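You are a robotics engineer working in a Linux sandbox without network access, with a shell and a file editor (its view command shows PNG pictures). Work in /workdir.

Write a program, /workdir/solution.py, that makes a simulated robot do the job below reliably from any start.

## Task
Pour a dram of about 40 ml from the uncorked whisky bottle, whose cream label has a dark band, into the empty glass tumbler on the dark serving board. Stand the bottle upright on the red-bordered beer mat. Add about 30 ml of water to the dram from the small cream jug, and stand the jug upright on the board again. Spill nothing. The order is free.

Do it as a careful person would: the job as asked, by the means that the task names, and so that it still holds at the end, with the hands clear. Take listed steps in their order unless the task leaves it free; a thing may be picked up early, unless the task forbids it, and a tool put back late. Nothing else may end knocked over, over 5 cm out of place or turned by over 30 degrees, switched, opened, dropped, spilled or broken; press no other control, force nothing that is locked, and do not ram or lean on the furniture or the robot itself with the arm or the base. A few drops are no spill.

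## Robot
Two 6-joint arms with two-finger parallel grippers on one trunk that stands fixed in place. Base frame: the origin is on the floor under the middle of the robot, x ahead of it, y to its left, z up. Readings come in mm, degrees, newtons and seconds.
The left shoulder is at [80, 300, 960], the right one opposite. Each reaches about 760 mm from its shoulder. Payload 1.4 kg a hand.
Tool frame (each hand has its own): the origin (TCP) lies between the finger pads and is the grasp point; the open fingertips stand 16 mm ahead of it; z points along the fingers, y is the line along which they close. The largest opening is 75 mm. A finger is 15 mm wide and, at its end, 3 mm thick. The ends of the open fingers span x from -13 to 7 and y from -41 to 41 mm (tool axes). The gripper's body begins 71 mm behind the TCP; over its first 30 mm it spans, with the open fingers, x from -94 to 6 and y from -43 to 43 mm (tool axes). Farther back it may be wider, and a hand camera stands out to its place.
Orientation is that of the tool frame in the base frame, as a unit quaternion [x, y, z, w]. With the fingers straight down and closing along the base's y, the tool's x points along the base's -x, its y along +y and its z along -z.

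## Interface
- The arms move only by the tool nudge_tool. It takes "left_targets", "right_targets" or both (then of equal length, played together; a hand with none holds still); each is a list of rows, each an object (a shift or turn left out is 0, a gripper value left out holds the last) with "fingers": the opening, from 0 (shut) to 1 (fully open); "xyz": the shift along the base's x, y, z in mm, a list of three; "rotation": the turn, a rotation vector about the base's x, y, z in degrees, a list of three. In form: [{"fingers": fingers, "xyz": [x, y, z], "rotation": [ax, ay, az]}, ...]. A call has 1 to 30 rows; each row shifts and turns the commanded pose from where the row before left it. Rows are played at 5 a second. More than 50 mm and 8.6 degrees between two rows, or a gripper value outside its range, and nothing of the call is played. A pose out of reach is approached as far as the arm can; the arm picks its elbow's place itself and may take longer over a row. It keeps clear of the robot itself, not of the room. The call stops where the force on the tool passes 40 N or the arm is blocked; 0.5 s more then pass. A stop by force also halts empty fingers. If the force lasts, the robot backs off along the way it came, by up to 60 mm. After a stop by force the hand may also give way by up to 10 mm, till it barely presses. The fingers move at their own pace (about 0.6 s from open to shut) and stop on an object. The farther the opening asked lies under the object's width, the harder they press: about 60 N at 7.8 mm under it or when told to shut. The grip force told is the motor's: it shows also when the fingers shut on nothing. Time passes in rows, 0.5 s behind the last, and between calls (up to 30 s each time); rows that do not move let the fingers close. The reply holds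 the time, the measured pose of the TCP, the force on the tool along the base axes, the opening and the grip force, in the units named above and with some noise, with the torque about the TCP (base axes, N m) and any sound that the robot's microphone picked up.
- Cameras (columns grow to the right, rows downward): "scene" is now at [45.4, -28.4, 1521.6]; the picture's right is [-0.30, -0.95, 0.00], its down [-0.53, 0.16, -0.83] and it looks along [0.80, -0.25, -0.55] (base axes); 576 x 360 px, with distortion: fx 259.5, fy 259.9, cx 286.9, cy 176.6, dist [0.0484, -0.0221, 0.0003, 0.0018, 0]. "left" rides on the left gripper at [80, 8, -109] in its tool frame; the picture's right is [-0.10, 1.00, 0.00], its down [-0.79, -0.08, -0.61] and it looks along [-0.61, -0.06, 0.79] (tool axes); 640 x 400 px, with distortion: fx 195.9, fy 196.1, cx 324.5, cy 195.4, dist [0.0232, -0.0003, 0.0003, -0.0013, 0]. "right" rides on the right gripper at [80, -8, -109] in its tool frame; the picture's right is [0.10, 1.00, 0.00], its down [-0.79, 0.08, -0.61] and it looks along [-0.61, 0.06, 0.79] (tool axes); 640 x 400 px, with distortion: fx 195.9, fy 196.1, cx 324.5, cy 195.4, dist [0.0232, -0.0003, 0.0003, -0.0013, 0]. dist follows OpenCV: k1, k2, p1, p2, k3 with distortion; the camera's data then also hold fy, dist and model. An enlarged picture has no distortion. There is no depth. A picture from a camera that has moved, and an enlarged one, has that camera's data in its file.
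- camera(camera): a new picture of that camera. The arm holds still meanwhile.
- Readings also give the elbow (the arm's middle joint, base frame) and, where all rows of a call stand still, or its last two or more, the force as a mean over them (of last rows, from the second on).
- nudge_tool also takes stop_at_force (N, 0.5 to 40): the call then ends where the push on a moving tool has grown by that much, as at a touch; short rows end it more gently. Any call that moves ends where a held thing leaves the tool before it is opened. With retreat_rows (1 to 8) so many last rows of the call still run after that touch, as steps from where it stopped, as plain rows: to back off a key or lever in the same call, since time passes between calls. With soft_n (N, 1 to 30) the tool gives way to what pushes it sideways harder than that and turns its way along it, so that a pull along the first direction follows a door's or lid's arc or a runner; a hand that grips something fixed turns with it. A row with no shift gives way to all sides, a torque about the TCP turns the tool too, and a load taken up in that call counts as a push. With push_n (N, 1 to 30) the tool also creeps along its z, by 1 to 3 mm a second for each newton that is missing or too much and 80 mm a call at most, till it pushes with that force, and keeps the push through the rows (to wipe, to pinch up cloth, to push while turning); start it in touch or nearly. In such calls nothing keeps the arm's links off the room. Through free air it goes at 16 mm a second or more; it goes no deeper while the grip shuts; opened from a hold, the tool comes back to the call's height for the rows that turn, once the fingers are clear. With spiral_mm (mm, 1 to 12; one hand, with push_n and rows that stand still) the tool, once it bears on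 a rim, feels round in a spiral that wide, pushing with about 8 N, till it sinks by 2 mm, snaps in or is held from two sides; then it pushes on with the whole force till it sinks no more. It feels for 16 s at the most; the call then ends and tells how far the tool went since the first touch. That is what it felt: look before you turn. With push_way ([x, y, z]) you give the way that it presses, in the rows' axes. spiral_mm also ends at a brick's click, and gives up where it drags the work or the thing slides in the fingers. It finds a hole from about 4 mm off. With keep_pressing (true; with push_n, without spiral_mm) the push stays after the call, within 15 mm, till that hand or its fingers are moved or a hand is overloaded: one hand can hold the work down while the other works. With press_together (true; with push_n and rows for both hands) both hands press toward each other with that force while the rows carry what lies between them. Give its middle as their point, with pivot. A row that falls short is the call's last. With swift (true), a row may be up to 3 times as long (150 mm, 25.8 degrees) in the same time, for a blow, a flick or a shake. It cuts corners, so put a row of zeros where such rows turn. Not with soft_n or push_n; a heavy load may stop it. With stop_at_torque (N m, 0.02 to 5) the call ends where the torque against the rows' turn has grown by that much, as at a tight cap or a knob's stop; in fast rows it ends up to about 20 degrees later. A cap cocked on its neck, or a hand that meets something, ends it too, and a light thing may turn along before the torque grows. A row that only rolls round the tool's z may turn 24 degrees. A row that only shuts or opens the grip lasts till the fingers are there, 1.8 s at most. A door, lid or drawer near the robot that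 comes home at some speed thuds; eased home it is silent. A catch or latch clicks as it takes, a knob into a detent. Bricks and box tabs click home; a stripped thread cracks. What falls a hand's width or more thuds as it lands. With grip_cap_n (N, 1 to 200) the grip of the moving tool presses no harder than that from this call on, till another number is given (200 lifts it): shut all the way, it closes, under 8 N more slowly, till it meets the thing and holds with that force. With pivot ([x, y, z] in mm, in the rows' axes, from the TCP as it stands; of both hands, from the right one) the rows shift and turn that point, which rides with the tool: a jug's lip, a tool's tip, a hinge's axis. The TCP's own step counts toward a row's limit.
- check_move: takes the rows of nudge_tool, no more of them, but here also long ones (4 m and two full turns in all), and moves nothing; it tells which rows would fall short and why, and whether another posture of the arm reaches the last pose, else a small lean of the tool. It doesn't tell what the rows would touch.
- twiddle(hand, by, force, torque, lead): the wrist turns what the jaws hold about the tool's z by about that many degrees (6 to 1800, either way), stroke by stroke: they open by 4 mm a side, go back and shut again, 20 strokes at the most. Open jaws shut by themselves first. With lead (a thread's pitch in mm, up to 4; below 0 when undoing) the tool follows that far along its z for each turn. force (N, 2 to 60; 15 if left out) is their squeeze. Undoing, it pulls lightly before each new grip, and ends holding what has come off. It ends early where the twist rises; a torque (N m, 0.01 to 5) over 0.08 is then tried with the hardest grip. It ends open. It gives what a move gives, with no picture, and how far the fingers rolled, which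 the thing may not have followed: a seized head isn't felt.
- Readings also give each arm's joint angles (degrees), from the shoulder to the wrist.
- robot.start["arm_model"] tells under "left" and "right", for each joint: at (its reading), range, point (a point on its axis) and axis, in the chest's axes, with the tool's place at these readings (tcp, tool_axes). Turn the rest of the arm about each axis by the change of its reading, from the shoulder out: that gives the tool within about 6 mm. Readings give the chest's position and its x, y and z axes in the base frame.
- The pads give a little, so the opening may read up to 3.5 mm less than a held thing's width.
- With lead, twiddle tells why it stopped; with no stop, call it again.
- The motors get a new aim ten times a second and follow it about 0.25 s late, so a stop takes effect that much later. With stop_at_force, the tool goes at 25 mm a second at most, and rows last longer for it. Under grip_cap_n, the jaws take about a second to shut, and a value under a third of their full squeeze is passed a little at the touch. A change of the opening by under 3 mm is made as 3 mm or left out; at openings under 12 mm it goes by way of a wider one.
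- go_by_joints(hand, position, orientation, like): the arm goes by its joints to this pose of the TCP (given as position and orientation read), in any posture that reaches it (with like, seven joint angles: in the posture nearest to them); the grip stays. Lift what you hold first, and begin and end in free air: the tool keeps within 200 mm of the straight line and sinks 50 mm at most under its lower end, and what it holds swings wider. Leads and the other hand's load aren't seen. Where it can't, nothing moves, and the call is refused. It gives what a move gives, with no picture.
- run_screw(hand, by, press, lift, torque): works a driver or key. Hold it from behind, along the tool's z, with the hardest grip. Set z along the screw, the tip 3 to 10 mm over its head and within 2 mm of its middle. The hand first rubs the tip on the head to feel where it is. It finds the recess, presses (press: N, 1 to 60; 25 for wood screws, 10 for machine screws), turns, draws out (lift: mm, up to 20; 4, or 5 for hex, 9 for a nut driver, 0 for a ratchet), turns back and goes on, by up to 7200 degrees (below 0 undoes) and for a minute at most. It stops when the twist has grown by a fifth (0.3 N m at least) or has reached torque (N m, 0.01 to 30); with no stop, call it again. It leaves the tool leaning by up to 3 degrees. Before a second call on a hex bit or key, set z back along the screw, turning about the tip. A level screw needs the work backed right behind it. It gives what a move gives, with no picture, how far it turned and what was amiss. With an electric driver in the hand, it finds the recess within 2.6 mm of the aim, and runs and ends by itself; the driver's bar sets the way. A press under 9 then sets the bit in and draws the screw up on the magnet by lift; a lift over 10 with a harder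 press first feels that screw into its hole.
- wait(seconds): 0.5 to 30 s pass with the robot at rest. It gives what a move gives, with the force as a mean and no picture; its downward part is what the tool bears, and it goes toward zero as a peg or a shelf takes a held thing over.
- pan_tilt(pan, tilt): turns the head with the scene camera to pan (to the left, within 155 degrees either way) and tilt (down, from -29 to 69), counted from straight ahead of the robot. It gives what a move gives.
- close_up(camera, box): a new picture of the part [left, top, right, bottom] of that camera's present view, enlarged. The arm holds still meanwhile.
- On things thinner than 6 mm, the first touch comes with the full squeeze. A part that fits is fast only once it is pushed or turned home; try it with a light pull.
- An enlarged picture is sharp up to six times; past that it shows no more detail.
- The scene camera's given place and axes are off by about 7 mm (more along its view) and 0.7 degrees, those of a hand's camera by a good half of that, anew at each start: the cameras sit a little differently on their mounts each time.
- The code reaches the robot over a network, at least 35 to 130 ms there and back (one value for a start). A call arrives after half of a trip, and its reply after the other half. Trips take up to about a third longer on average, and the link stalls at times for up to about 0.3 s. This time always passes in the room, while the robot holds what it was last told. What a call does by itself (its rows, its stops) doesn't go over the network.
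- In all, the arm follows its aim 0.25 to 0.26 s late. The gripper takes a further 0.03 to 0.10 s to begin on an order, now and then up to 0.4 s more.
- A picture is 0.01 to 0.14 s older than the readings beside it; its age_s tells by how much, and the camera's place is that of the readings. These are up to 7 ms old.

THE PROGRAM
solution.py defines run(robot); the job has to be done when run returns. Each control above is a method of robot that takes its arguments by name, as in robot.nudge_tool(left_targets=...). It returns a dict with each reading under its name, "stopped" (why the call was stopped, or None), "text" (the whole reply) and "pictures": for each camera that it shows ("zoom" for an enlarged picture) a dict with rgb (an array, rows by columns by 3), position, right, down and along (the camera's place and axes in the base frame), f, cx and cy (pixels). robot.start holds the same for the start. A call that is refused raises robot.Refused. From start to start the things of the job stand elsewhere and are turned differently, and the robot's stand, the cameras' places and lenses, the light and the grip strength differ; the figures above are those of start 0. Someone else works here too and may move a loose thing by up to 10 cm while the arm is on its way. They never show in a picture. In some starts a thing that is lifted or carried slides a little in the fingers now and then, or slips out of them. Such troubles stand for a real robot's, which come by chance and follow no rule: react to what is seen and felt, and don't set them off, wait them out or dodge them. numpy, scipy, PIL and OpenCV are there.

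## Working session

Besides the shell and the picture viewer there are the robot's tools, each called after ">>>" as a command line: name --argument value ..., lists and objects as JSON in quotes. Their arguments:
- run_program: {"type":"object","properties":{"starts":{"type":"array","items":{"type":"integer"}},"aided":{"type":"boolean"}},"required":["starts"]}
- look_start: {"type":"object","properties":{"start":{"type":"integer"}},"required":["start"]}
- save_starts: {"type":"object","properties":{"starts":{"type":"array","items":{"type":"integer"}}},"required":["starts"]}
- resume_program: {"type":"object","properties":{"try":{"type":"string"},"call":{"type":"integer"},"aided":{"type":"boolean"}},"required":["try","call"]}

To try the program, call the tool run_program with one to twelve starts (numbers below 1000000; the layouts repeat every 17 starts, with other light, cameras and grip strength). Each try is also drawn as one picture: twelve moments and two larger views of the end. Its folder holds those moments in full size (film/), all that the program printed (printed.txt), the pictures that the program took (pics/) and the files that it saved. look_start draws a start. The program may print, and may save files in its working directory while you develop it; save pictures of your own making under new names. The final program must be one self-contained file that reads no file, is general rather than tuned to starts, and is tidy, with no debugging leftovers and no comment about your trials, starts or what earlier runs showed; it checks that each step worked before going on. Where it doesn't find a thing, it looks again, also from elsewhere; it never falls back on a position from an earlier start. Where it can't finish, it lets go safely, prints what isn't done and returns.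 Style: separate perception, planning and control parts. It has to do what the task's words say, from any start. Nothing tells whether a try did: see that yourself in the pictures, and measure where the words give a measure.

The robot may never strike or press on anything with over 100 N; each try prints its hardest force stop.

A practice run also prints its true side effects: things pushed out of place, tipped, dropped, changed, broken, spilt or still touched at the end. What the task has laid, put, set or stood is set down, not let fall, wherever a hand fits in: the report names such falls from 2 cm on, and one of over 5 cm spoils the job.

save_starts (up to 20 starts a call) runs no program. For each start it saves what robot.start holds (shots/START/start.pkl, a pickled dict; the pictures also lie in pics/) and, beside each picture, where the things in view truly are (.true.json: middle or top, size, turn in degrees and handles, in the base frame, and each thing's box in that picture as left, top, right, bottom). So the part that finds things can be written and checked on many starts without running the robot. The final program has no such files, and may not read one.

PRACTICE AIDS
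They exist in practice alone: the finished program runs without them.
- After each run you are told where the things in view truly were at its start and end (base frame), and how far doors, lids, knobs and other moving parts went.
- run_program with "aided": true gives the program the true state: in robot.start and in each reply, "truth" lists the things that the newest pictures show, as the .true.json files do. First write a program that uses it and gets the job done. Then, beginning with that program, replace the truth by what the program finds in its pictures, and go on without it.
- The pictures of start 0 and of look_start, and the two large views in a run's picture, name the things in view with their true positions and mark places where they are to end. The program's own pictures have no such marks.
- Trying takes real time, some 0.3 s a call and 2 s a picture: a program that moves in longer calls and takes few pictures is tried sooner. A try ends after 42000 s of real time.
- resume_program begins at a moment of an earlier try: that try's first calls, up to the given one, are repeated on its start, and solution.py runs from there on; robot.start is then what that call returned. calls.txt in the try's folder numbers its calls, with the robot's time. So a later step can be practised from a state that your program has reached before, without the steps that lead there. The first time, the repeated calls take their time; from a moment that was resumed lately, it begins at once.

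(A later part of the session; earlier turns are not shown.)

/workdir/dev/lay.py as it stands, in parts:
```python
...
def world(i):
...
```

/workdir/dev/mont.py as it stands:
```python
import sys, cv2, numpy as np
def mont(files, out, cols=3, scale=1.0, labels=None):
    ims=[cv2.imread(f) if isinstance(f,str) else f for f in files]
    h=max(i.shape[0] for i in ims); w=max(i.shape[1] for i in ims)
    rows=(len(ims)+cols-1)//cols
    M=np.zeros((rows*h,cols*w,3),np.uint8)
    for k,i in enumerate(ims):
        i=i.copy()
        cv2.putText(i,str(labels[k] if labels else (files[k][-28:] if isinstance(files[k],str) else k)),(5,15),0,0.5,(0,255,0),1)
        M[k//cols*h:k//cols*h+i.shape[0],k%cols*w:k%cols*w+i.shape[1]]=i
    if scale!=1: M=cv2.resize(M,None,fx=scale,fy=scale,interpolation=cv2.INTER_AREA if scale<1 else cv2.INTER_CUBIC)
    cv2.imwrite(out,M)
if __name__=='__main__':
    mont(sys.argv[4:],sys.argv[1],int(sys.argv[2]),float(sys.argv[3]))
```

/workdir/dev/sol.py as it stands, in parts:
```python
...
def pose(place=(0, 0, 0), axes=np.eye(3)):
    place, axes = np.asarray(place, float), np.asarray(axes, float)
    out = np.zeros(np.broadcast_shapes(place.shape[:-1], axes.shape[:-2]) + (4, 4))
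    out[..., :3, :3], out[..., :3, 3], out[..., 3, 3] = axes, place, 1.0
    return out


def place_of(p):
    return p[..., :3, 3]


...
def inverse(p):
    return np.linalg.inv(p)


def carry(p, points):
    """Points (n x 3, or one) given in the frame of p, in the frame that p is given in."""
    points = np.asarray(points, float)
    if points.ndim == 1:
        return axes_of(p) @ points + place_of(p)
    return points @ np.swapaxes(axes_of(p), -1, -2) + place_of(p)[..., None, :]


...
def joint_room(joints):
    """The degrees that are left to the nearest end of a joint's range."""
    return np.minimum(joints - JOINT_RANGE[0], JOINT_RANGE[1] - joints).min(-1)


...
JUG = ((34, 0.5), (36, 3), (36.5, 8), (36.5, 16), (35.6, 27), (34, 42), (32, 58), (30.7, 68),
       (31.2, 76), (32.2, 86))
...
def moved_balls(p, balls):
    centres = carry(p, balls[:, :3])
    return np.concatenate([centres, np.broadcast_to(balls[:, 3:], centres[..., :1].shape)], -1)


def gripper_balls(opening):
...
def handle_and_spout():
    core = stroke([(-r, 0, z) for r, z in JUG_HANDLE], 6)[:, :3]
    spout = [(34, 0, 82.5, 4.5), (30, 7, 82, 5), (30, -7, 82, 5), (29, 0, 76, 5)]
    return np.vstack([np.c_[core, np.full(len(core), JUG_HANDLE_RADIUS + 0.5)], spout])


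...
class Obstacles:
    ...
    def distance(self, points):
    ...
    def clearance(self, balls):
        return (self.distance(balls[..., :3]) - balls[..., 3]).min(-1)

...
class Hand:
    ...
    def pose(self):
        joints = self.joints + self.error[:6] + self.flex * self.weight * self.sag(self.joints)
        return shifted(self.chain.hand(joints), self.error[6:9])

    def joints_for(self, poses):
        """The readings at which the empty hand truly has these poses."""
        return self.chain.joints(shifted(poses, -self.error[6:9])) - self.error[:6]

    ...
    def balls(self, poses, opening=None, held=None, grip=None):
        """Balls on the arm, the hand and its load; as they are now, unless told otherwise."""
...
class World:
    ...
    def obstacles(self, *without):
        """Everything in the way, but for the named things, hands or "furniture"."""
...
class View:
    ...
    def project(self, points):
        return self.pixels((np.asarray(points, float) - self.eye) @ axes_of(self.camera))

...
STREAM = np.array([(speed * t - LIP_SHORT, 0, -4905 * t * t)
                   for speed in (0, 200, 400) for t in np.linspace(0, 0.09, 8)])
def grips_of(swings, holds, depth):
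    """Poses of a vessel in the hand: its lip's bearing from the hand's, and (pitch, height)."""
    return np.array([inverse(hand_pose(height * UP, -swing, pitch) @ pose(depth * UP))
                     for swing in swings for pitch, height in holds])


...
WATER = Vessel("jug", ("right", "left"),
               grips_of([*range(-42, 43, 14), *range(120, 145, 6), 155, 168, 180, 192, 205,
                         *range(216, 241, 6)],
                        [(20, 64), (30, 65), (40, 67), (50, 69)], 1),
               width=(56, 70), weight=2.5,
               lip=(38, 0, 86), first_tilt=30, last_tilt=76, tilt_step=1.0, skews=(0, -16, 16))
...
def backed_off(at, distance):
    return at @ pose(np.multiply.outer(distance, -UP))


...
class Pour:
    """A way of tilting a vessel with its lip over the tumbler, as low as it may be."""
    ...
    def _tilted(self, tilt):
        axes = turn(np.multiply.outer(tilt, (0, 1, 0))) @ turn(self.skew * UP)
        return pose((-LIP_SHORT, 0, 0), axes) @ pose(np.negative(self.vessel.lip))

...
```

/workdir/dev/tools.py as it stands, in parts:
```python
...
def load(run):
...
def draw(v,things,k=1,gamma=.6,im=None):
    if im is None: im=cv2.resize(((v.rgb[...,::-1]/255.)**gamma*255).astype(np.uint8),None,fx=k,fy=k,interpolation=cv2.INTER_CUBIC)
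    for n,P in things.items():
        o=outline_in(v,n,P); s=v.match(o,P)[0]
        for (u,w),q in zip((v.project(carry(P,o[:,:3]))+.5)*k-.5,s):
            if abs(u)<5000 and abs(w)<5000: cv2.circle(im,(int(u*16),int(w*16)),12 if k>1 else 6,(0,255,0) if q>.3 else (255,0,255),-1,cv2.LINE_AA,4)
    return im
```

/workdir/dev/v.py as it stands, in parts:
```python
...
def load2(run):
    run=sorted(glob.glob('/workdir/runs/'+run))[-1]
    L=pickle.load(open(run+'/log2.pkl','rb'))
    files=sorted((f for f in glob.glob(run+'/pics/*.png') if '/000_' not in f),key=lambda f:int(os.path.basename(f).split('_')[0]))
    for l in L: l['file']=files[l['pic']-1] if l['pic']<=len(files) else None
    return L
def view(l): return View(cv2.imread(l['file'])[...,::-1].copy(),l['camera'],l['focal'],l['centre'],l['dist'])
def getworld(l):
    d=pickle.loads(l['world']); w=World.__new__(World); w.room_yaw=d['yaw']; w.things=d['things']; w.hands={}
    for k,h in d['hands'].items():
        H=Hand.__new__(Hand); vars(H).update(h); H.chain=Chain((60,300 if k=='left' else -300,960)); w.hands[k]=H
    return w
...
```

```bash
cd /workdir/dev && cat > g5.py <<'E'
from tools import *
sl=np.array(((14, -3, 3), (7, -9, 3), (0, -16, 4.5), (-7, -23, 6), (-14, -27, 7.5),(-22, -31, 10), (-32, -37, 14), (-44, -48, 19), (-58, -66, 24)))[::-1]
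def dense(o):
    out=[]
    for z in np.arange(-58,14.1,2):
        top,th=np.interp(z,sl[:,0],sl[:,1]),np.interp(z,sl[:,0],sl[:,2])
        out+=[(x,s*(o+th)/2,z,th/2) for s in(1,-1) for x in np.linspace(top+th/2,7-th/2,14)]
    return np.array(out)
HS=handle_and_spout(); H=Obstacles(balls=[HS[:-4]]); S=Obstacles(balls=[HS[-4:]])
for depth in(-3,):
 for pitch in(15,25,35):
  for d in(60,70,80,90,100,110):
    row=[]
    for h in(36,40,44,48,52):
        g=grips_of([d],[(pitch,h)],depth)[0]; w=2*np.interp(h,*np.transpose(JUG)[::-1])
        B=moved_balls(backed_off(inverse(g),np.linspace(0,50,18)),dense(75)); C=moved_balls(inverse(g),dense(w))
        p=Pour(WATER,g,0,0,0); sg=Obstacles(balls=[C]).distance(carry(inverse(p._tilted(p.tilts[5:])),STREAM)).min()
        row.append(f"h{h}: {H.clearance(B).min():4.1f} {H.clearance(C):4.1f} sp{min(S.clearance(B).min(),S.clearance(C)):4.1f} st{sg:4.1f} H{p.heights[[8,16]].round().astype(int)}")
    print(pitch,d,*row,sep=' | ')
E
python3 g5.py; python3 - <<'E'
import json,glob
for t in json.load(open(glob.glob('/workdir/shots/1/pics/*scene.true.json')[0])):
    if 'jug' in t['name'] : print(t)
E
python3 v.py 014_start4 3 1 179-190
```

```text
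15 | 60 | h36: -9.3 -7.0 sp19.9 st30.0 H[28 17] | h40: -9.0 -8.6 sp17.0 st28.1 H[28 17] | h44: -8.8 -8.5 sp14.1 st26.3 H[28 17] | h48: -8.8 -8.5 sp11.4 st24.5 H[30 17] | h52: -8.8 -8.4 sp 9.0 st22.8 H[31 17]
15 | 70 | h36: -0.5 -1.4 sp16.2 st24.3 H[28 17] | h40: -2.8 -3.5 sp13.2 st22.7 H[28 17] | h44: -5.3 -6.3 sp10.3 st20.7 H[29 18] | h48: -7.3 -7.1 sp 7.5 st19.1 H[32 18] | h52: -7.2 -7.4 sp 4.7 st17.4 H[32 19]
15 | 80 | h36:  2.1  0.6 sp12.9 st19.1 H[31 20] | h40: -0.1 -2.2 sp 9.9 st17.5 H[30 20] | h44: -1.9 -4.9 sp 6.9 st15.4 H[31 20] | h48: -4.1 -5.8 sp 4.1 st13.8 H[31 20] | h52: -5.6 -6.2 sp 1.3 st12.0 H[31 20]
15 | 90 | h36:  5.3  4.4 sp10.1 st14.2 H[34 25] | h40:  2.8  1.6 sp 7.3 st12.4 H[33 25] | h44:  0.6 -1.1 sp 4.4 st10.6 H[32 25] | h48: -1.0 -3.2 sp 1.7 st 9.0 H[33 24] | h52: -2.6 -5.1 sp-0.8 st 7.2 H[33 22]
15 | 100 | h36:  4.3  6.4 sp 8.1 st 8.7 H[45 35] | h40:  7.2  6.3 sp 5.4 st 6.9 H[44 34] | h44:  5.1  4.0 sp 2.9 st 5.5 H[43 35] | h48:  3.4  2.1 sp 0.8 st 3.9 H[41 35] | h52:  1.6  0.1 sp-1.7 st 2.7 H[39 35]
15 | 110 | h36:  5.2  6.7 sp 6.7 st 2.4 H[57 51] | h40:  8.0  9.6 sp 4.4 st 0.6 H[54 51] | h44: 10.2  9.5 sp 1.8 st 0.0 H[52 50] | h48:  8.7  7.4 sp-0.9 st-1.6 H[49 48] | h52:  6.8  5.4 sp-3.1 st-2.4 H[47 47]
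25 | 60 | h36: -11.2 -11.9 sp15.5 st26.6 H[28 17] | h40: -10.5 -11.6 sp13.0 st24.6 H[28 17] | h44: -9.9 -10.3 sp10.5 st23.0 H[28 17] | h48: -9.4 -9.1 sp 8.1 st21.3 H[28 17] | h52: -9.1 -8.9 sp 5.8 st19.7 H[30 17]
25 | 70 | h36: -8.0 -7.6 sp11.4 st20.9 H[30 19] | h40: -8.6 -8.9 sp 8.9 st19.1 H[29 19] | h44: -7.8 -8.1 sp 6.3 st17.3 H[30 19] | h48: -7.5 -7.3 sp 3.9 st15.6 H[31 19] | h52: -7.4 -7.4 sp 1.6 st14.1 H[32 19]
25 | 80 | h36: -1.5 -3.4 sp 7.6 st15.5 H[32 22] | h40: -3.5 -4.9 sp 5.3 st13.7 H[31 21] | h44: -5.9 -7.2 sp 2.8 st12.1 H[31 21] | h48: -6.9 -6.7 sp 0.5 st10.4 H[30 20] | h52: -6.5 -6.4 sp-1.6 st 8.8 H[32 20]
25 | 90 | h36:  1.6  0.2 sp 4.7 st 9.6 H[34 27] | h40: -0.3 -2.2 sp 2.6 st 8.1 H[33 26] | h44: -1.6 -4.3 sp 0.6 st 6.7 H[33 24] | h48: -3.7 -6.4 sp-1.1 st 5.2 H[33 24] | h52: -5.0 -6.4 sp-2.2 st 3.6 H[32 24]
25 | 100 | h36:  3.3  5.0 sp 3.5 st 3.0 H[44 37] | h40:  4.0  2.8 sp 1.8 st 2.3 H[42 36] | h44:  2.2  0.7 sp-0.6 st 0.8 H[40 36] | h48:  1.0 -0.9 sp-2.9 st-0.2 H[37 35] | h52: -0.1 -2.3 sp-4.9 st-1.5 H[34 33]
25 | 110 | h36:  5.5  6.3 sp 1.5 st-3.7 H[51 49] | h40:  7.9  8.1 sp-0.5 st-4.0 H[48 48] | h44:  7.7  6.3 sp-2.0 st-4.8 H[45 46] | h48:  6.5  4.9 sp-3.2 st-5.1 H[42 44] | h52:  5.2  3.5 sp-3.7 st-5.0 H[40 42]
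35 | 60 | h36: -12.8 -11.7 sp10.4 st22.5 H[28 17] | h40: -12.0 -11.7 sp 8.5 st21.0 H[28 18] | h44: -11.2 -11.1 sp 6.5 st19.3 H[28 17] | h48: -10.2 -10.1 sp 4.5 st17.7 H[28 18] | h52: -9.3 -9.0 sp 2.7 st16.2 H[29 17]
35 | 70 | h36: -11.0 -10.0 sp 5.9 st16.5 H[31 21] | h40: -10.0 -10.0 sp 4.1 st15.0 H[31 20] | h44: -9.1 -9.3 sp 2.2 st13.4 H[30 20] | h48: -8.4 -8.1 sp 0.3 st11.9 H[30 20] | h52: -7.7 -7.5 sp-1.4 st10.5 H[32 20]
35 | 80 | h36: -8.4 -7.7 sp 2.3 st10.4 H[33 23] | h40: -8.6 -8.0 sp 0.7 st 9.1 H[32 22] | h44: -8.4 -8.6 sp-0.8 st 7.6 H[31 21] | h48: -7.8 -7.8 sp-2.1 st 6.3 H[31 21] | h52: -7.4 -6.5 sp-3.0 st 4.8 H[31 20]
35 | 90 | h36: -1.9 -3.8 sp 0.5 st 3.7 H[35 27] | h40: -3.6 -5.4 sp-0.5 st 2.6 H[34 27] | h44: -5.0 -6.2 sp-1.6 st 1.7 H[33 26] | h48: -5.6 -6.4 sp-3.6 st 0.4 H[33 25] | h52: -5.3 -6.2 sp-5.2 st-0.8 H[32 24]
35 | 100 | h36:  2.4  1.0 sp-1.5 st-3.3 H[41 37] | h40:  0.9 -0.9 sp-2.9 st-3.8 H[39 36] | h44: -0.3 -2.7 sp-4.1 st-4.8 H[37 34] | h48: -1.6 -4.2 sp-4.6 st-4.9 H[35 32] | h52: -2.9 -4.8 sp-5.1 st-4.6 H[33 30]
35 | 110 | h36:  6.0  6.5 sp-1.8 st-8.6 H[44 44] | h40:  6.1  4.7 sp-2.2 st-7.9 H[41 42] | h44:  4.8  3.0 sp-2.6 st-7.5 H[38 40] | h48:  4.0  1.9 sp-3.2 st-7.4 H[36 38] | h52:  3.4  1.1 sp-3.7 st-6.6 H[33 36]Traceback (most recent call last):
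  File "<stdin>", line 2, in <module>
IndexError: list index out of range
```

View /workdir/dev/m1.png

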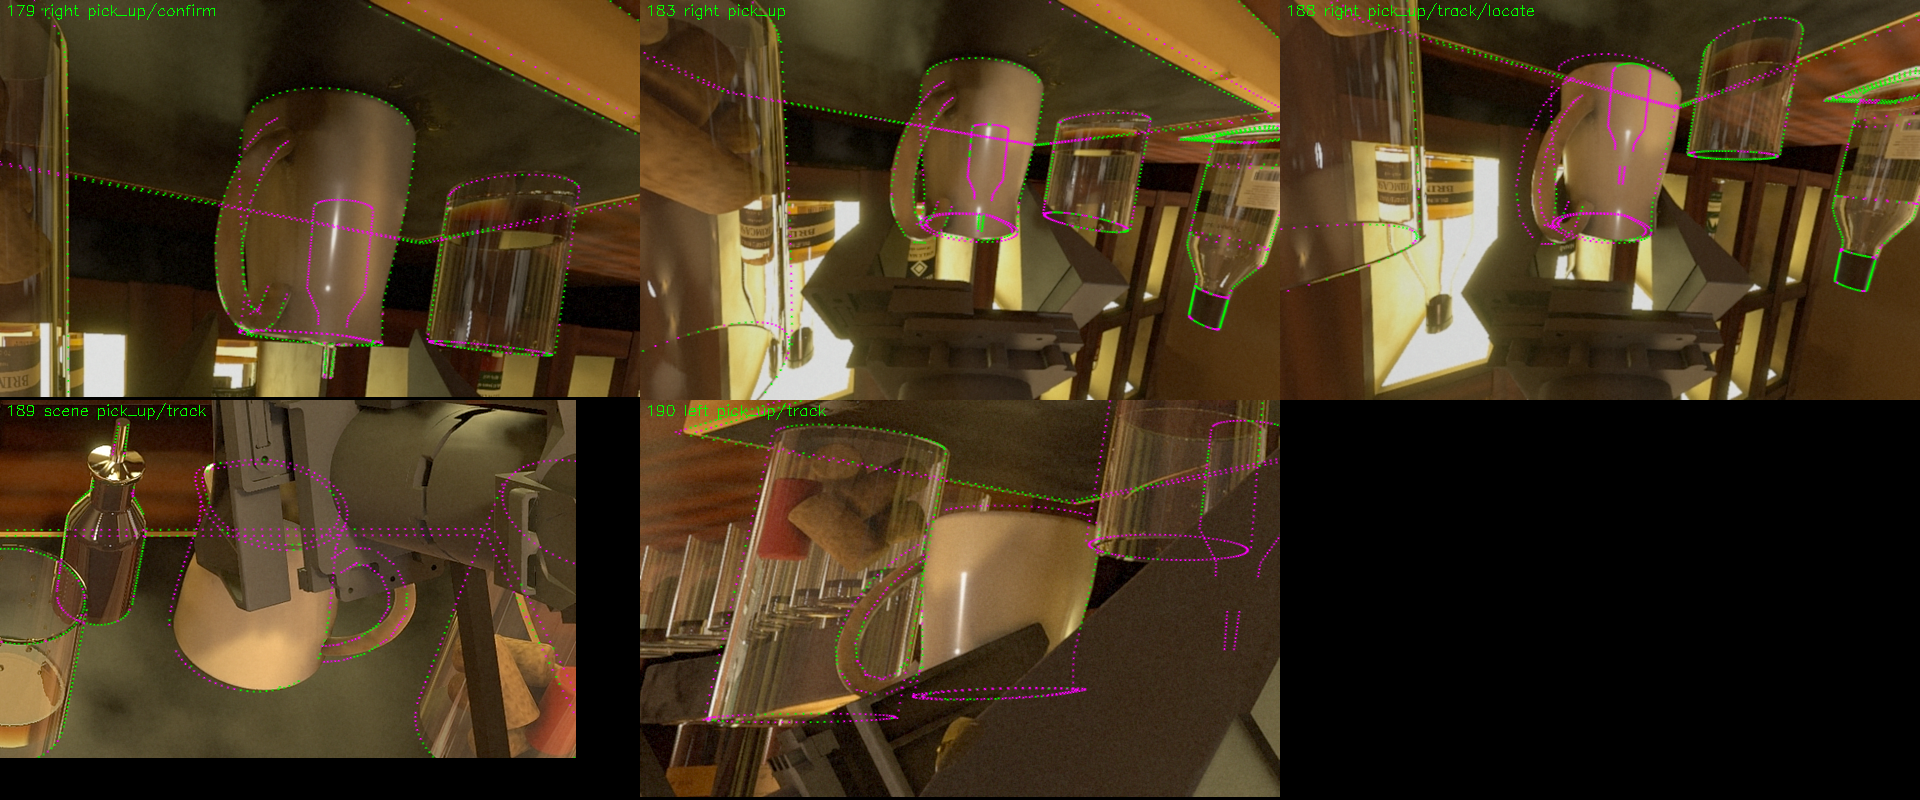

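```bash
cd /workdir/dev && cat > g6.py <<'E'
from lay import *
hd=np.arange(0,360,3.)
for i in(6,12,14,3):
  w=world(i); del w.things['bottle']; w.things['bottle']=w.things['mat']; ob=w.obstacles('left','right','tumbler','jug'); T=w.things['tumbler']
  print('layout',i,'tumbler',place_of(T),'dasher',place_of(w.things['dasher']))
  for side in('right','left'):
    h=w.hands[side]
    for d,hold in((28,(20,64)),(35,(30,65)),(42,(40,67)),(50,(25,78))):
      for sg in(1,-1):
        g=grips_of([d*sg],[hold],1)[0]; row=[]
        for tilt in(42,52,60,68,76):
            p=Pour(WATER,g,-16*sg,hd,0); P=p.pose(T,tilt)@inverse(g); jr=joint_room(h.joints_for(P)); c=ob.clearance(h.balls(P,62,'jug',g))
            k=np.minimum(jr,c).argmax(); k2=jr.argmax(); row.append(f"t{tilt} h{hd[k]:3.0f} j{jr[k]:3.0f} c{c[k]:3.0f} (h{hd[k2]:3.0f} j{jr[k2]:3.0f})")
        print(side[0],f"{d*sg:3d}",*row,sep=' | ')
E
python3 g6.py
```

```text
layout 6 tumbler [692.  26. 931.] dasher [688.48 -55.67 931.  ]
r |  28 | t42 h 18 j-12 c 48 (h 18 j-12) | t52 h 27 j-12 c 39 (h 27 j-12) | t60 h 36 j-12 c 30 (h 36 j-12) | t68 h 42 j-12 c 23 (h 42 j-12) | t76 h 51 j-12 c 14 (h 51 j-12)
r | -28 | t42 h  0 j-12 c 30 (h  0 j-12) | t52 h  0 j-12 c 22 (h  0 j-12) | t60 h  0 j-12 c 16 (h  0 j-12) | t68 h  0 j-12 c 11 (h  0 j-12) | t76 h  0 j-12 c  8 (h  0 j-12)
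r |  35 | t42 h 33 j-12 c 33 (h 33 j-12) | t52 h 42 j-12 c 23 (h 42 j-12) | t60 h 51 j-12 c 12 (h 51 j-12) | t68 h 57 j-12 c  5 (h 57 j-12) | t76 h 63 j-12 c  1 (h 63 j-12)
r | -35 | t42 h  0 j-12 c 24 (h  0 j-12) | t52 h  0 j-12 c 15 (h  0 j-12) | t60 h  0 j-12 c 10 (h  0 j-12) | t68 h231 j-12 c -4 (h231 j-12) | t76 h234 j-12 c  1 (h234 j-12)
r |  42 | t42 h 48 j-12 c 14 (h 48 j-12) | t52 h 57 j-12 c  4 (h 57 j-12) | t60 h 66 j-12 c -6 (h 66 j-12) | t68 h 72 j-12 c-11 (h 72 j-12) | t76 h 75 j-12 c-10 (h 75 j-12)
r | -42 | t42 h  0 j-12 c 19 (h  0 j-12) | t52 h225 j-12 c-12 (h219 j-12) | t60 h225 j-12 c-12 (h219 j-12) | t68 h225 j-12 c-10 (h219 j-12) | t76 h222 j-12 c-10 (h219 j-12)
r |  50 | t42 h 39 j-12 c 26 (h 39 j-12) | t52 h 45 j-12 c 19 (h 45 j-12) | t60 h 51 j-12 c 12 (h 51 j-12) | t68 h 57 j-12 c  6 (h 57 j-12) | t76 h 60 j-12 c  5 (h 60 j-12)
r | -50 | t42 h  0 j-12 c 13 (h  0 j-12) | t52 h  0 j-12 c  3 (h  0 j-12) | t60 h  0 j-12 c -2 (h  0 j-12) | t68 h  0 j-12 c -5 (h  0 j-12) | t76 h222 j-12 c-10 (h222 j-12)
l |  28 | t42 h  0 j-12 c 61 (h  0 j-12) | t52 h  0 j-12 c 45 (h  0 j-12) | t60 h  0 j-12 c 32 (h  0 j-12) | t68 h  0 j-12 c 21 (h  0 j-12) | t76 h  3 j-12 c 14 (h  3 j-12)
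l | -28 | t42 h246 j-12 c -5 (h192 j-12) | t52 h237 j-12 c-11 (h192 j-12) | t60 h225 j-12 c-12 (h192 j-12) | t68 h225 j-12 c-10 (h192 j-12) | t76 h222 j-12 c-10 (h192 j-12)
l |  35 | t42 h  0 j-12 c 42 (h  0 j-12) | t52 h  0 j-12 c 27 (h  0 j-12) | t60 h  0 j-12 c 16 (h  0 j-12) | t68 h  9 j-12 c 16 (h  9 j-12) | t76 h 15 j-12 c 12 (h 15 j-12)
l | -35 | t42 h231 j-12 c -9 (h180 j-12) | t52 h225 j-12 c-12 (h180 j-12) | t60 h225 j-12 c-12 (h180 j-12) | t68 h225 j-12 c-10 (h180 j-12) | t76 h222 j-12 c-10 (h183 j-12)
l |  42 | t42 h  0 j-12 c 27 (h  0 j-12) | t52 h  9 j-12 c 20 (h  9 j-12) | t60 h 15 j-12 c 15 (h 15 j-12) | t68 h 21 j-12 c 12 (h 21 j-12) | t76 h 27 j-12 c  8 (h 27 j-12)
l | -42 | t42 h225 j-12 c-10 (h168 j-12) | t52 h225 j-12 c-12 (h168 j-12) | t60 h225 j-12 c-12 (h168 j-12) | t68 h225 j-12 c-10 (h168 j-12) | t76 h222 j-12 c-10 (h171 j-12)
l |  50 | t42 h  0 j-12 c 14 (h  0 j-12) | t52 h  0 j-12 c  5 (h  0 j-12) | t60 h  0 j-12 c  3 (h  0 j-12) | t68 h  6 j-12 c  1 (h  6 j-12) | t76 h  9 j-12 c -5 (h 93 j  9)
l | -50 | t42 h225 j-12 c-10 (h174 j-12) | t52 h225 j-12 c-12 (h174 j-12) | t60 h225 j-12 c-12 (h174 j-12) | t68 h225 j-12 c-10 (h174 j-12) | t76 h234 j  1 c  1 (h222 j  9)
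layout 12 tumbler [679. -30. 931.] dasher [ 655.48 -110.67  931.  ]
r |  28 | t42 h 15 j-12 c 39 (h 15 j-12) | t52 h 24 j-12 c 29 (h 24 j-12) | t60 h 33 j-12 c 18 (h 33 j-12) | t68 h 42 j-12 c  8 (h 42 j-12) | t76 h 51 j-12 c -0 (h 51 j-12)
r | -28 | t42 h  0 j-12 c 18 (h  0 j-12) | t52 h  0 j-12 c 12 (h  0 j-12) | t60 h  0 j-12 c  9 (h  0 j-12) | t68 h  0 j-12 c  6 (h  0 j-12) | t76 h240 j-12 c-12 (h240 j-12)
r |  35 | t42 h 30 j-12 c 20 (h 30 j-12) | t52 h 42 j-12 c  6 (h 42 j-12) | t60 h 48 j-12 c -1 (h 48 j-12) | t68 h 57 j-12 c-11 (h 57 j-12) | t76 h102 j-12 c-11 (h 63 j-12)
r | -35 | t42 h  0 j-12 c 13 (h  0 j-12) | t52 h  0 j-12 c  8 (h  0 j-12) | t60 h243 j-12 c-11 (h228 j-12) | t68 h243 j-12 c -9 (h228 j-12) | t76 h240 j-12 c-12 (h228 j-12)
r |  42 | t42 h 48 j-12 c -2 (h 48 j-12) | t52 h108 j-12 c-11 (h 57 j-12) | t60 h108 j-12 c -9 (h 63 j-12) | t68 h105 j-12 c-11 (h 69 j-12) | t76 h102 j-12 c-10 (h 72 j-12)
r | -42 | t42 h  0 j-12 c 12 (h  0 j-12) | t52 h243 j-12 c -9 (h216 j-12) | t60 h243 j-12 c -9 (h216 j-12) | t68 h243 j-12 c -9 (h216 j-12) | t76 h240 j-12 c-12 (h216 j-12)
r |  50 | t42 h 39 j-12 c  8 (h 39 j-12) | t52 h 45 j-12 c  2 (h 45 j-12) | t60 h 48 j-12 c -1 (h 48 j-12) | t68 h120 j -3 c -2 (h132 j  6) | t76 h117 j  5 c  3 (h138 j 20)
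r | -50 | t42 h  0 j-12 c 14 (h  0 j-12) | t52 h  0 j-12 c  3 (h  0 j-12) | t60 h  0 j-12 c -7 (h  0 j-12) | t68 h273 j  6 c 25 (h273 j  6) | t76 h267 j 20 c 27 (h267 j 20)
l |  28 | t42 h  0 j-12 c 23 (h  0 j-12) | t52 h  0 j-12 c 16 (h  0 j-12) | t60 h  0 j-12 c 13 (h  0 j-12) | t68 h  0 j-12 c  1 (h  0 j-12) | t76 h  0 j-12 c -9 (h  0 j-12)
l | -28 | t42 h264 j-12 c -7 (h186 j-12) | t52 h258 j-12 c-10 (h186 j-12) | t60 h255 j-12 c-11 (h186 j-12) | t68 h246 j-12 c-12 (h186 j-12) | t76 h240 j-12 c-12 (h189 j-12)
l |  35 | t42 h  0 j-12 c 21 (h  0 j-12) | t52 h  0 j-12 c  7 (h  0 j-12) | t60 h  0 j-12 c -4 (h  0 j-12) | t68 h  3 j-12 c-12 (h  3 j-12) | t76 h 24 j-12 c -9 (h  9 j-12)
l | -35 | t42 h252 j-12 c -9 (h177 j-12) | t52 h249 j-12 c -8 (h177 j-12) | t60 h243 j-12 c-11 (h177 j-12) | t68 h243 j-12 c -9 (h177 j-12) | t76 h240 j-12 c-12 (h177 j-12)
l |  42 | t42 h  0 j-12 c  7 (h  0 j-12) | t52 h  3 j-12 c -5 (h  3 j-12) | t60 h  9 j-12 c-12 (h  9 j-12) | t68 h 27 j-12 c-12 (h 15 j-12) | t76 h 48 j-12 c-10 (h 21 j-12)
l | -42 | t42 h243 j-12 c -8 (h165 j-12) | t52 h243 j-12 c -9 (h165 j-12) | t60 h243 j-12 c -9 (h165 j-12) | t68 h243 j-12 c -9 (h165 j-12) | t76 h240 j-12 c-12 (h165 j-12)
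l |  50 | t42 h  0 j-12 c -4 (h  0 j-12) | t52 h  0 j-12 c-11 (h  0 j-12) | t60 h 15 j-12 c-12 (h  0 j-12) | t68 h 45 j-12 c -6 (h  0 j-12) | t76 h 51 j-12 c -8 (h  6 j-12)
l | -50 | t42 h246 j-12 c -8 (h168 j-12) | t52 h243 j-12 c-10 (h168 j-12) | t60 h243 j-12 c -9 (h168 j-12) | t68 h243 j-12 c -9 (h168 j-12) | t76 h240 j-12 c-12 (h168 j-12)
layout 14 tumbler [694. -18. 931.] dasher [730.32 -93.88 931.  ]
r |  28 | t42 h 15 j-12 c 61 (h 15 j-12) | t52 h 24 j-12 c 62 (h 24 j-12) | t60 h 33 j-12 c 57 (h 33 j-12) | t68 h 42 j-12 c 52 (h 42 j-12) | t76 h 48 j-12 c 48 (h 48 j-12)
r | -28 | t42 h  0 j-12 c 53 (h  0 j-12) | t52 h  0 j-12 c 39 (h  0 j-12) | t60 h  0 j-12 c 28 (h  0 j-12) | t68 h  0 j-12 c 18 (h  0 j-12) | t76 h  0 j-12 c  9 (h  0 j-12)
r |  35 | t42 h 30 j-12 c 61 (h 30 j-12) | t52 h 42 j-12 c 54 (h 42 j-12) | t60 h 48 j-12 c 48 (h 48 j-12) | t68 h 54 j-12 c 42 (h 54 j-12) | t76 h 63 j-12 c 34 (h 63 j-12)
r | -35 | t42 h  0 j-12 c 45 (h  0 j-12) | t52 h  0 j-12 c 30 (h  0 j-12) | t60 h  0 j-12 c 20 (h  0 j-12) | t68 h228 j-12 c 31 (h228 j-12) | t76 h231 j-12 c 36 (h231 j-12)
r |  42 | t42 h 48 j-12 c 48 (h 48 j-12) | t52 h 57 j-12 c 39 (h 57 j-12) | t60 h 63 j-12 c 33 (h 63 j-12) | t68 h 69 j-12 c 26 (h 69 j-12) | t76 h 72 j-12 c 24 (h 72 j-12)
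r | -42 | t42 h  0 j-12 c 38 (h  0 j-12) | t52 h216 j-12 c 18 (h216 j-12) | t60 h216 j-12 c 18 (h216 j-12) | t68 h216 j-12 c 20 (h216 j-12) | t76 h216 j-12 c 23 (h216 j-12)
r |  50 | t42 h 39 j-12 c 57 (h 39 j-12) | t52 h 45 j-12 c 51 (h 45 j-12) | t60 h 48 j-12 c 48 (h 48 j-12) | t68 h 54 j-12 c 43 (h 54 j-12) | t76 h147 j -2 c -6 (h138 j  2)
r | -50 | t42 h  0 j-12 c 35 (h  0 j-12) | t52 h  0 j-12 c 21 (h  0 j-12) | t60 h  0 j-12 c 13 (h  0 j-12) | t68 h219 j-12 c 22 (h219 j-12) | t76 h270 j  2 c 72 (h270 j  2)
l |  28 | t42 h  0 j-12 c 61 (h  0 j-12) | t52 h  0 j-12 c 62 (h  0 j-12) | t60 h  0 j-12 c 66 (h  0 j-12) | t68 h  0 j-12 c 59 (h  0 j-12) | t76 h  0 j-12 c 48 (h  0 j-12)
l | -28 | t42 h204 j-12 c -6 (h189 j-12) | t52 h198 j-12 c-11 (h189 j-12) | t60 h195 j-12 c -8 (h189 j-12) | t68 h189 j-12 c -7 (h189 j-12) | t76 h189 j-12 c  7 (h189 j-12)
l |  35 | t42 h  0 j-12 c 61 (h  0 j-12) | t52 h  0 j-12 c 63 (h  0 j-12) | t60 h  0 j-12 c 54 (h  0 j-12) | t68 h  3 j-12 c 45 (h  3 j-12) | t76 h 12 j-12 c 43 (h 12 j-12)
l | -35 | t42 h192 j-12 c -9 (h177 j-12) | t52 h186 j-12 c-11 (h177 j-12) | t60 h180 j-12 c-12 (h177 j-12) | t68 h177 j-12 c -4 (h177 j-12) | t76 h180 j-12 c 11 (h180 j-12)
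l |  42 | t42 h  0 j-12 c 61 (h  0 j-12) | t52 h  6 j-12 c 55 (h  6 j-12) | t60 h 12 j-12 c 50 (h 12 j-12) | t68 h 18 j-12 c 43 (h 18 j-12) | t76 h 21 j-12 c 31 (h 21 j-12)
l | -42 | t42 h180 j-12 c -8 (h165 j-12) | t52 h174 j-12 c -7 (h165 j-12) | t60 h165 j-12 c-12 (h165 j-12) | t68 h165 j-12 c  1 (h165 j-12) | t76 h165 j-12 c 10 (h165 j-12)
l |  50 | t42 h  0 j-12 c 61 (h  0 j-12) | t52 h  0 j-12 c 52 (h  0 j-12) | t60 h  0 j-12 c 41 (h  0 j-12) | t68 h  3 j-12 c 34 (h  3 j-12) | t76 h  6 j-12 c 24 (h  6 j-12)
l | -50 | t42 h180 j-12 c-12 (h168 j-12) | t52 h177 j-12 c-11 (h168 j-12) | t60 h174 j-12 c -9 (h168 j-12) | t68 h168 j-12 c-11 (h168 j-12) | t76 h171 j-12 c  4 (h171 j-12)
layout 3 tumbler [ 646. -162.  931.] dasher [ 645.31 -244.56  931.  ]
r |  28 | t42 h 57 j  8 c  5 (h 75 j 17) | t52 h 21 j-12 c 48 (h 87 j  5) | t60 h 27 j-12 c 42 (h 96 j -2) | t68 h 36 j-12 c 33 (h108 j  3) | t76 h135 j  3 c  6 (h117 j 13)
r | -28 | t42 h312 j 17 c 61 (h312 j 17) | t52 h300 j  5 c 62 (h300 j  5) | t60 h291 j -2 c 65 (h291 j -2) | t68 h279 j  3 c 67 (h279 j  3) | t76 h270 j 13 c 67 (h270 j 13)
r |  35 | t42 h 27 j-12 c 42 (h 27 j-12) | t52 h 36 j-12 c 32 (h102 j -6) | t60 h129 j -2 c -4 (h114 j  8) | t68 h135 j 18 c  4 (h123 j 21) | t76 h135 j 18 c  6 (h120 j 30)
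r | -35 | t42 h  0 j-12 c 26 (h  0 j-12) | t52 h282 j -6 c 63 (h282 j -6) | t60 h273 j  8 c 63 (h273 j  8) | t68 h264 j 21 c 59 (h264 j 21) | t76 h267 j 29 c 48 (h267 j 29)
r |  42 | t42 h 42 j-12 c 25 (h 42 j-12) | t52 h123 j-10 c-12 (h120 j-10) | t60 h135 j 17 c  4 (h132 j 17) | t68 h135 j 28 c  5 (h129 j 31) | t76 h135 j 23 c  7 (h120 j 35)
r | -42 | t42 h207 j-12 c  2 (h207 j-12) | t52 h264 j-10 c 61 (h264 j-10) | t60 h255 j 17 c 57 (h255 j 17) | t68 h255 j 31 c 47 (h255 j 31) | t76 h261 j 30 c 33 (h267 j 35)
r |  50 | t42 h135 j  6 c  3 (h 99 j 35) | t52 h135 j 27 c  3 (h108 j 39) | t60 h135 j 35 c  4 (h117 j 43) | t68 h135 j 31 c  5 (h111 j 46) | t76 h135 j 26 c  7 (h102 j 45)
r | -50 | t42 h288 j 35 c 61 (h288 j 35) | t52 h279 j 39 c 57 (h279 j 39) | t60 h270 j 43 c 57 (h270 j 43) | t68 h273 j 45 c 47 (h276 j 46) | t76 h273 j 39 c 39 (h282 j 45)
l |  28 | t42 h  0 j-12 c 61 (h  0 j-12) | t52 h  0 j-12 c 60 (h  0 j-12) | t60 h  0 j-12 c 59 (h  0 j-12) | t68 h  0 j-12 c 53 (h  0 j-12) | t76 h  0 j-12 c 43 (h  0 j-12)
l | -28 | t42 h198 j-12 c-11 (h177 j-12) | t52 h195 j-12 c-10 (h177 j-12) | t60 h192 j-12 c-10 (h177 j-12) | t68 h186 j-12 c-10 (h177 j-12) | t76 h180 j-12 c -7 (h177 j-12)
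l |  35 | t42 h  0 j-12 c 61 (h  0 j-12) | t52 h  0 j-12 c 57 (h  0 j-12) | t60 h  0 j-12 c 46 (h  0 j-12) | t68 h  0 j-12 c 37 (h  0 j-12) | t76 h  0 j-12 c 22 (h  0 j-12)
l | -35 | t42 h189 j-12 c-12 (h165 j-12) | t52 h192 j-12 c-11 (h165 j-12) | t60 h189 j-12 c-11 (h165 j-12) | t68 h180 j-12 c-12 (h165 j-12) | t76 h168 j-12 c -9 (h168 j-12)
l |  42 | t42 h  0 j-12 c 53 (h  0 j-12) | t52 h  0 j-12 c 40 (h  0 j-12) | t60 h  0 j-12 c 30 (h  0 j-12) | t68 h  3 j-12 c 16 (h  3 j-12) | t76 h  9 j-12 c 11 (h  9 j-12)
l | -42 | t42 h189 j-12 c-12 (h153 j-12) | t52 h192 j-12 c-11 (h153 j-12) | t60 h189 j-12 c-11 (h153 j-12) | t68 h180 j-12 c-12 (h153 j-12) | t76 h153 j-12 c-11 (h153 j-12)
l |  50 | t42 h  0 j-12 c 60 (h  0 j-12) | t52 h  0 j-12 c 45 (h  0 j-12) | t60 h  0 j-12 c 35 (h  0 j-12) | t68 h  0 j-12 c 26 (h  0 j-12) | t76 h  0 j-12 c 18 (h  0 j-12)
l | -50 | t42 h189 j-12 c-12 (h156 j-12) | t52 h192 j-12 c-11 (h156 j-12) | t60 h189 j-12 c-11 (h156 j-12) | t68 h180 j-12 c-12 (h156 j-12) | t76 h162 j-12 c-10 (h156 j-12)
```

```bash
cd /workdir/dev && cat > g7.py <<'E'
from v import *
ims=[]
for run,ns in(('014_start2',(203,204,205,276)),('014_start5',(248,249))):
  L={l['n']:l for l in load2(run)}
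  for n in ns:
    l=L[n]; v=view(l); w=getworld(l); im=draw(v,{},1,.6); h=w.hands['right']
    if l['cam']!='right':
      for b in moved_balls(h.pose,gripper_balls(h.opening)):
        u=v.project(b[:3]); r=b[3]*v.focal[0]/carry(inverse(v.camera),b[:3])[2]; cv2.circle(im,tuple(u.astype(int).tolist()),int(r),(0,255,0),1,cv2.LINE_AA)
    ims.append(im)
mont(ims,'m1.png',3,1,['']*6)
E
python3 g7.py
```

```text
Traceback (most recent call last):
  File "/workdir/dev/g7.py", line 6, in <module>
    l=L[n]; v=view(l); w=getworld(l); im=draw(v,{},1,.6); h=w.hands['right']
      ~^^^
KeyError: 203
```

View /workdir/dev/m1.png

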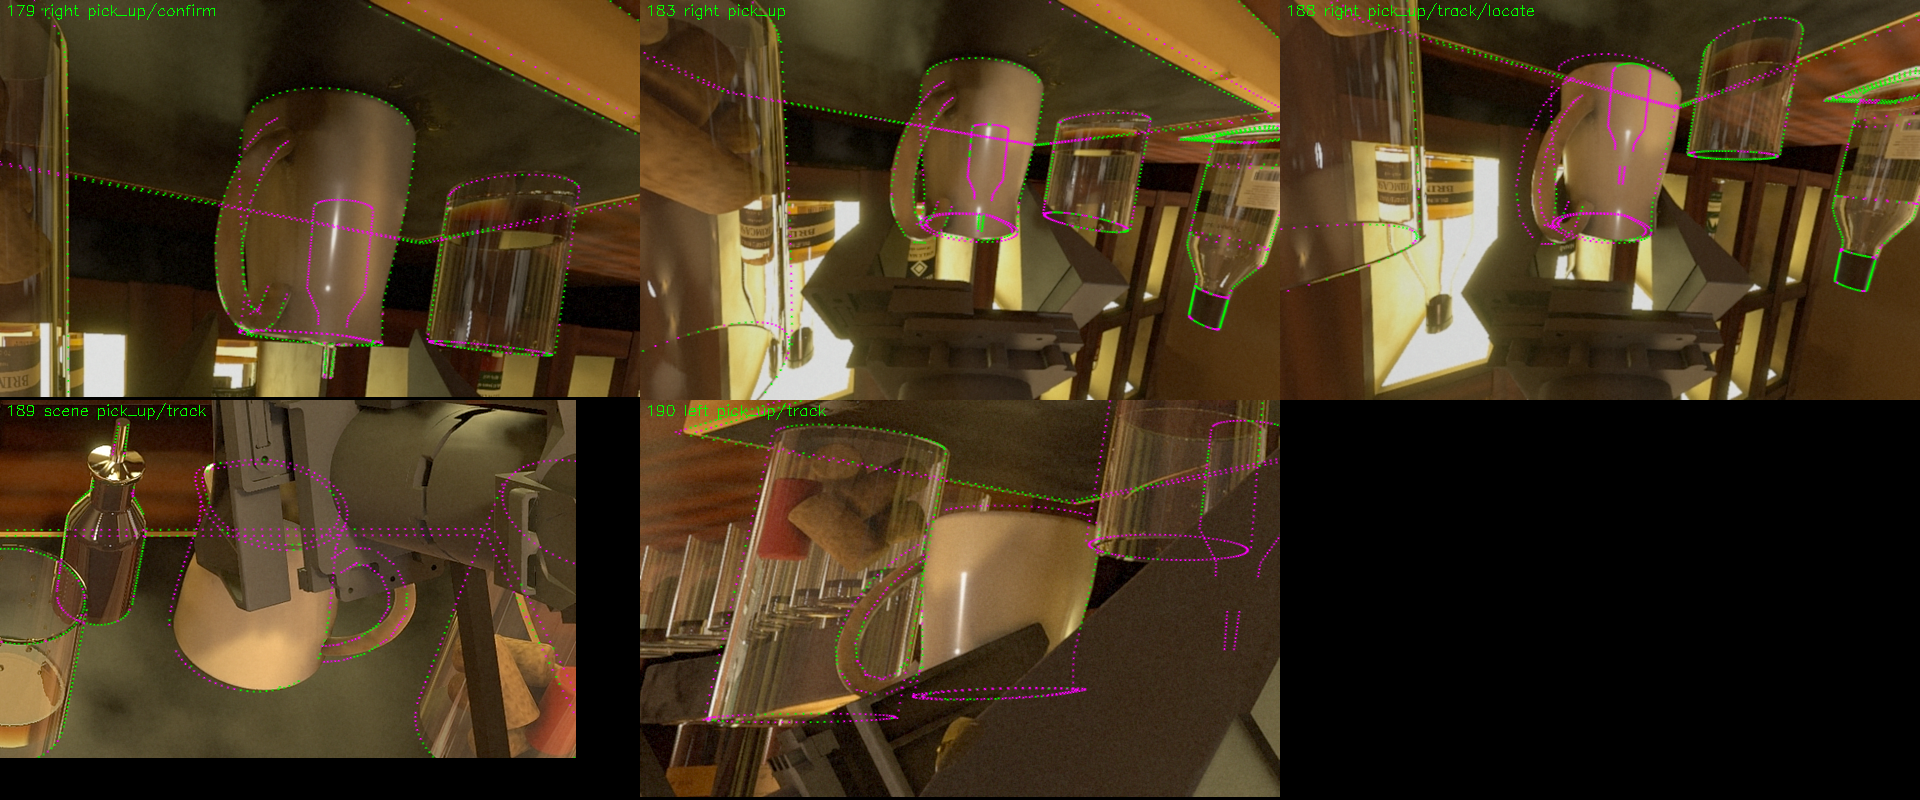

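```bash
cd /workdir/dev && cat > g7.py <<'E'
from v import *
ims=[]
for run,a,b in(('014_start2',200,206),('014_start5',246,250)):
  L=load2(run)
  for l in [l for l in L if (a<=l['n']<=b and l['tag'].endswith('track') and l['cam']!='right') or (l['n']==276 and a==200)]+[l for l in L if l['n']==274 and a!=200]:
    v=view(l); w=getworld(l); im=draw(v,{},1,.6); h=w.hands['right']
    for b_ in moved_balls(h.pose,gripper_balls(h.opening)):
        u=v.project(b_[:3]); r=b_[3]*v.focal[0]/carry(inverse(v.camera),b_[:3])[2]; cv2.circle(im,tuple(u.astype(int).tolist()),int(r),(0,255,0),1,cv2.LINE_AA)
    ims.append(im if l['cam']=='scene' else im[::-1,::-1].copy())
mont(ims,'m1.png',3,.85,['']*6)
E
python3 g7.py
```

```text
(no output)
```

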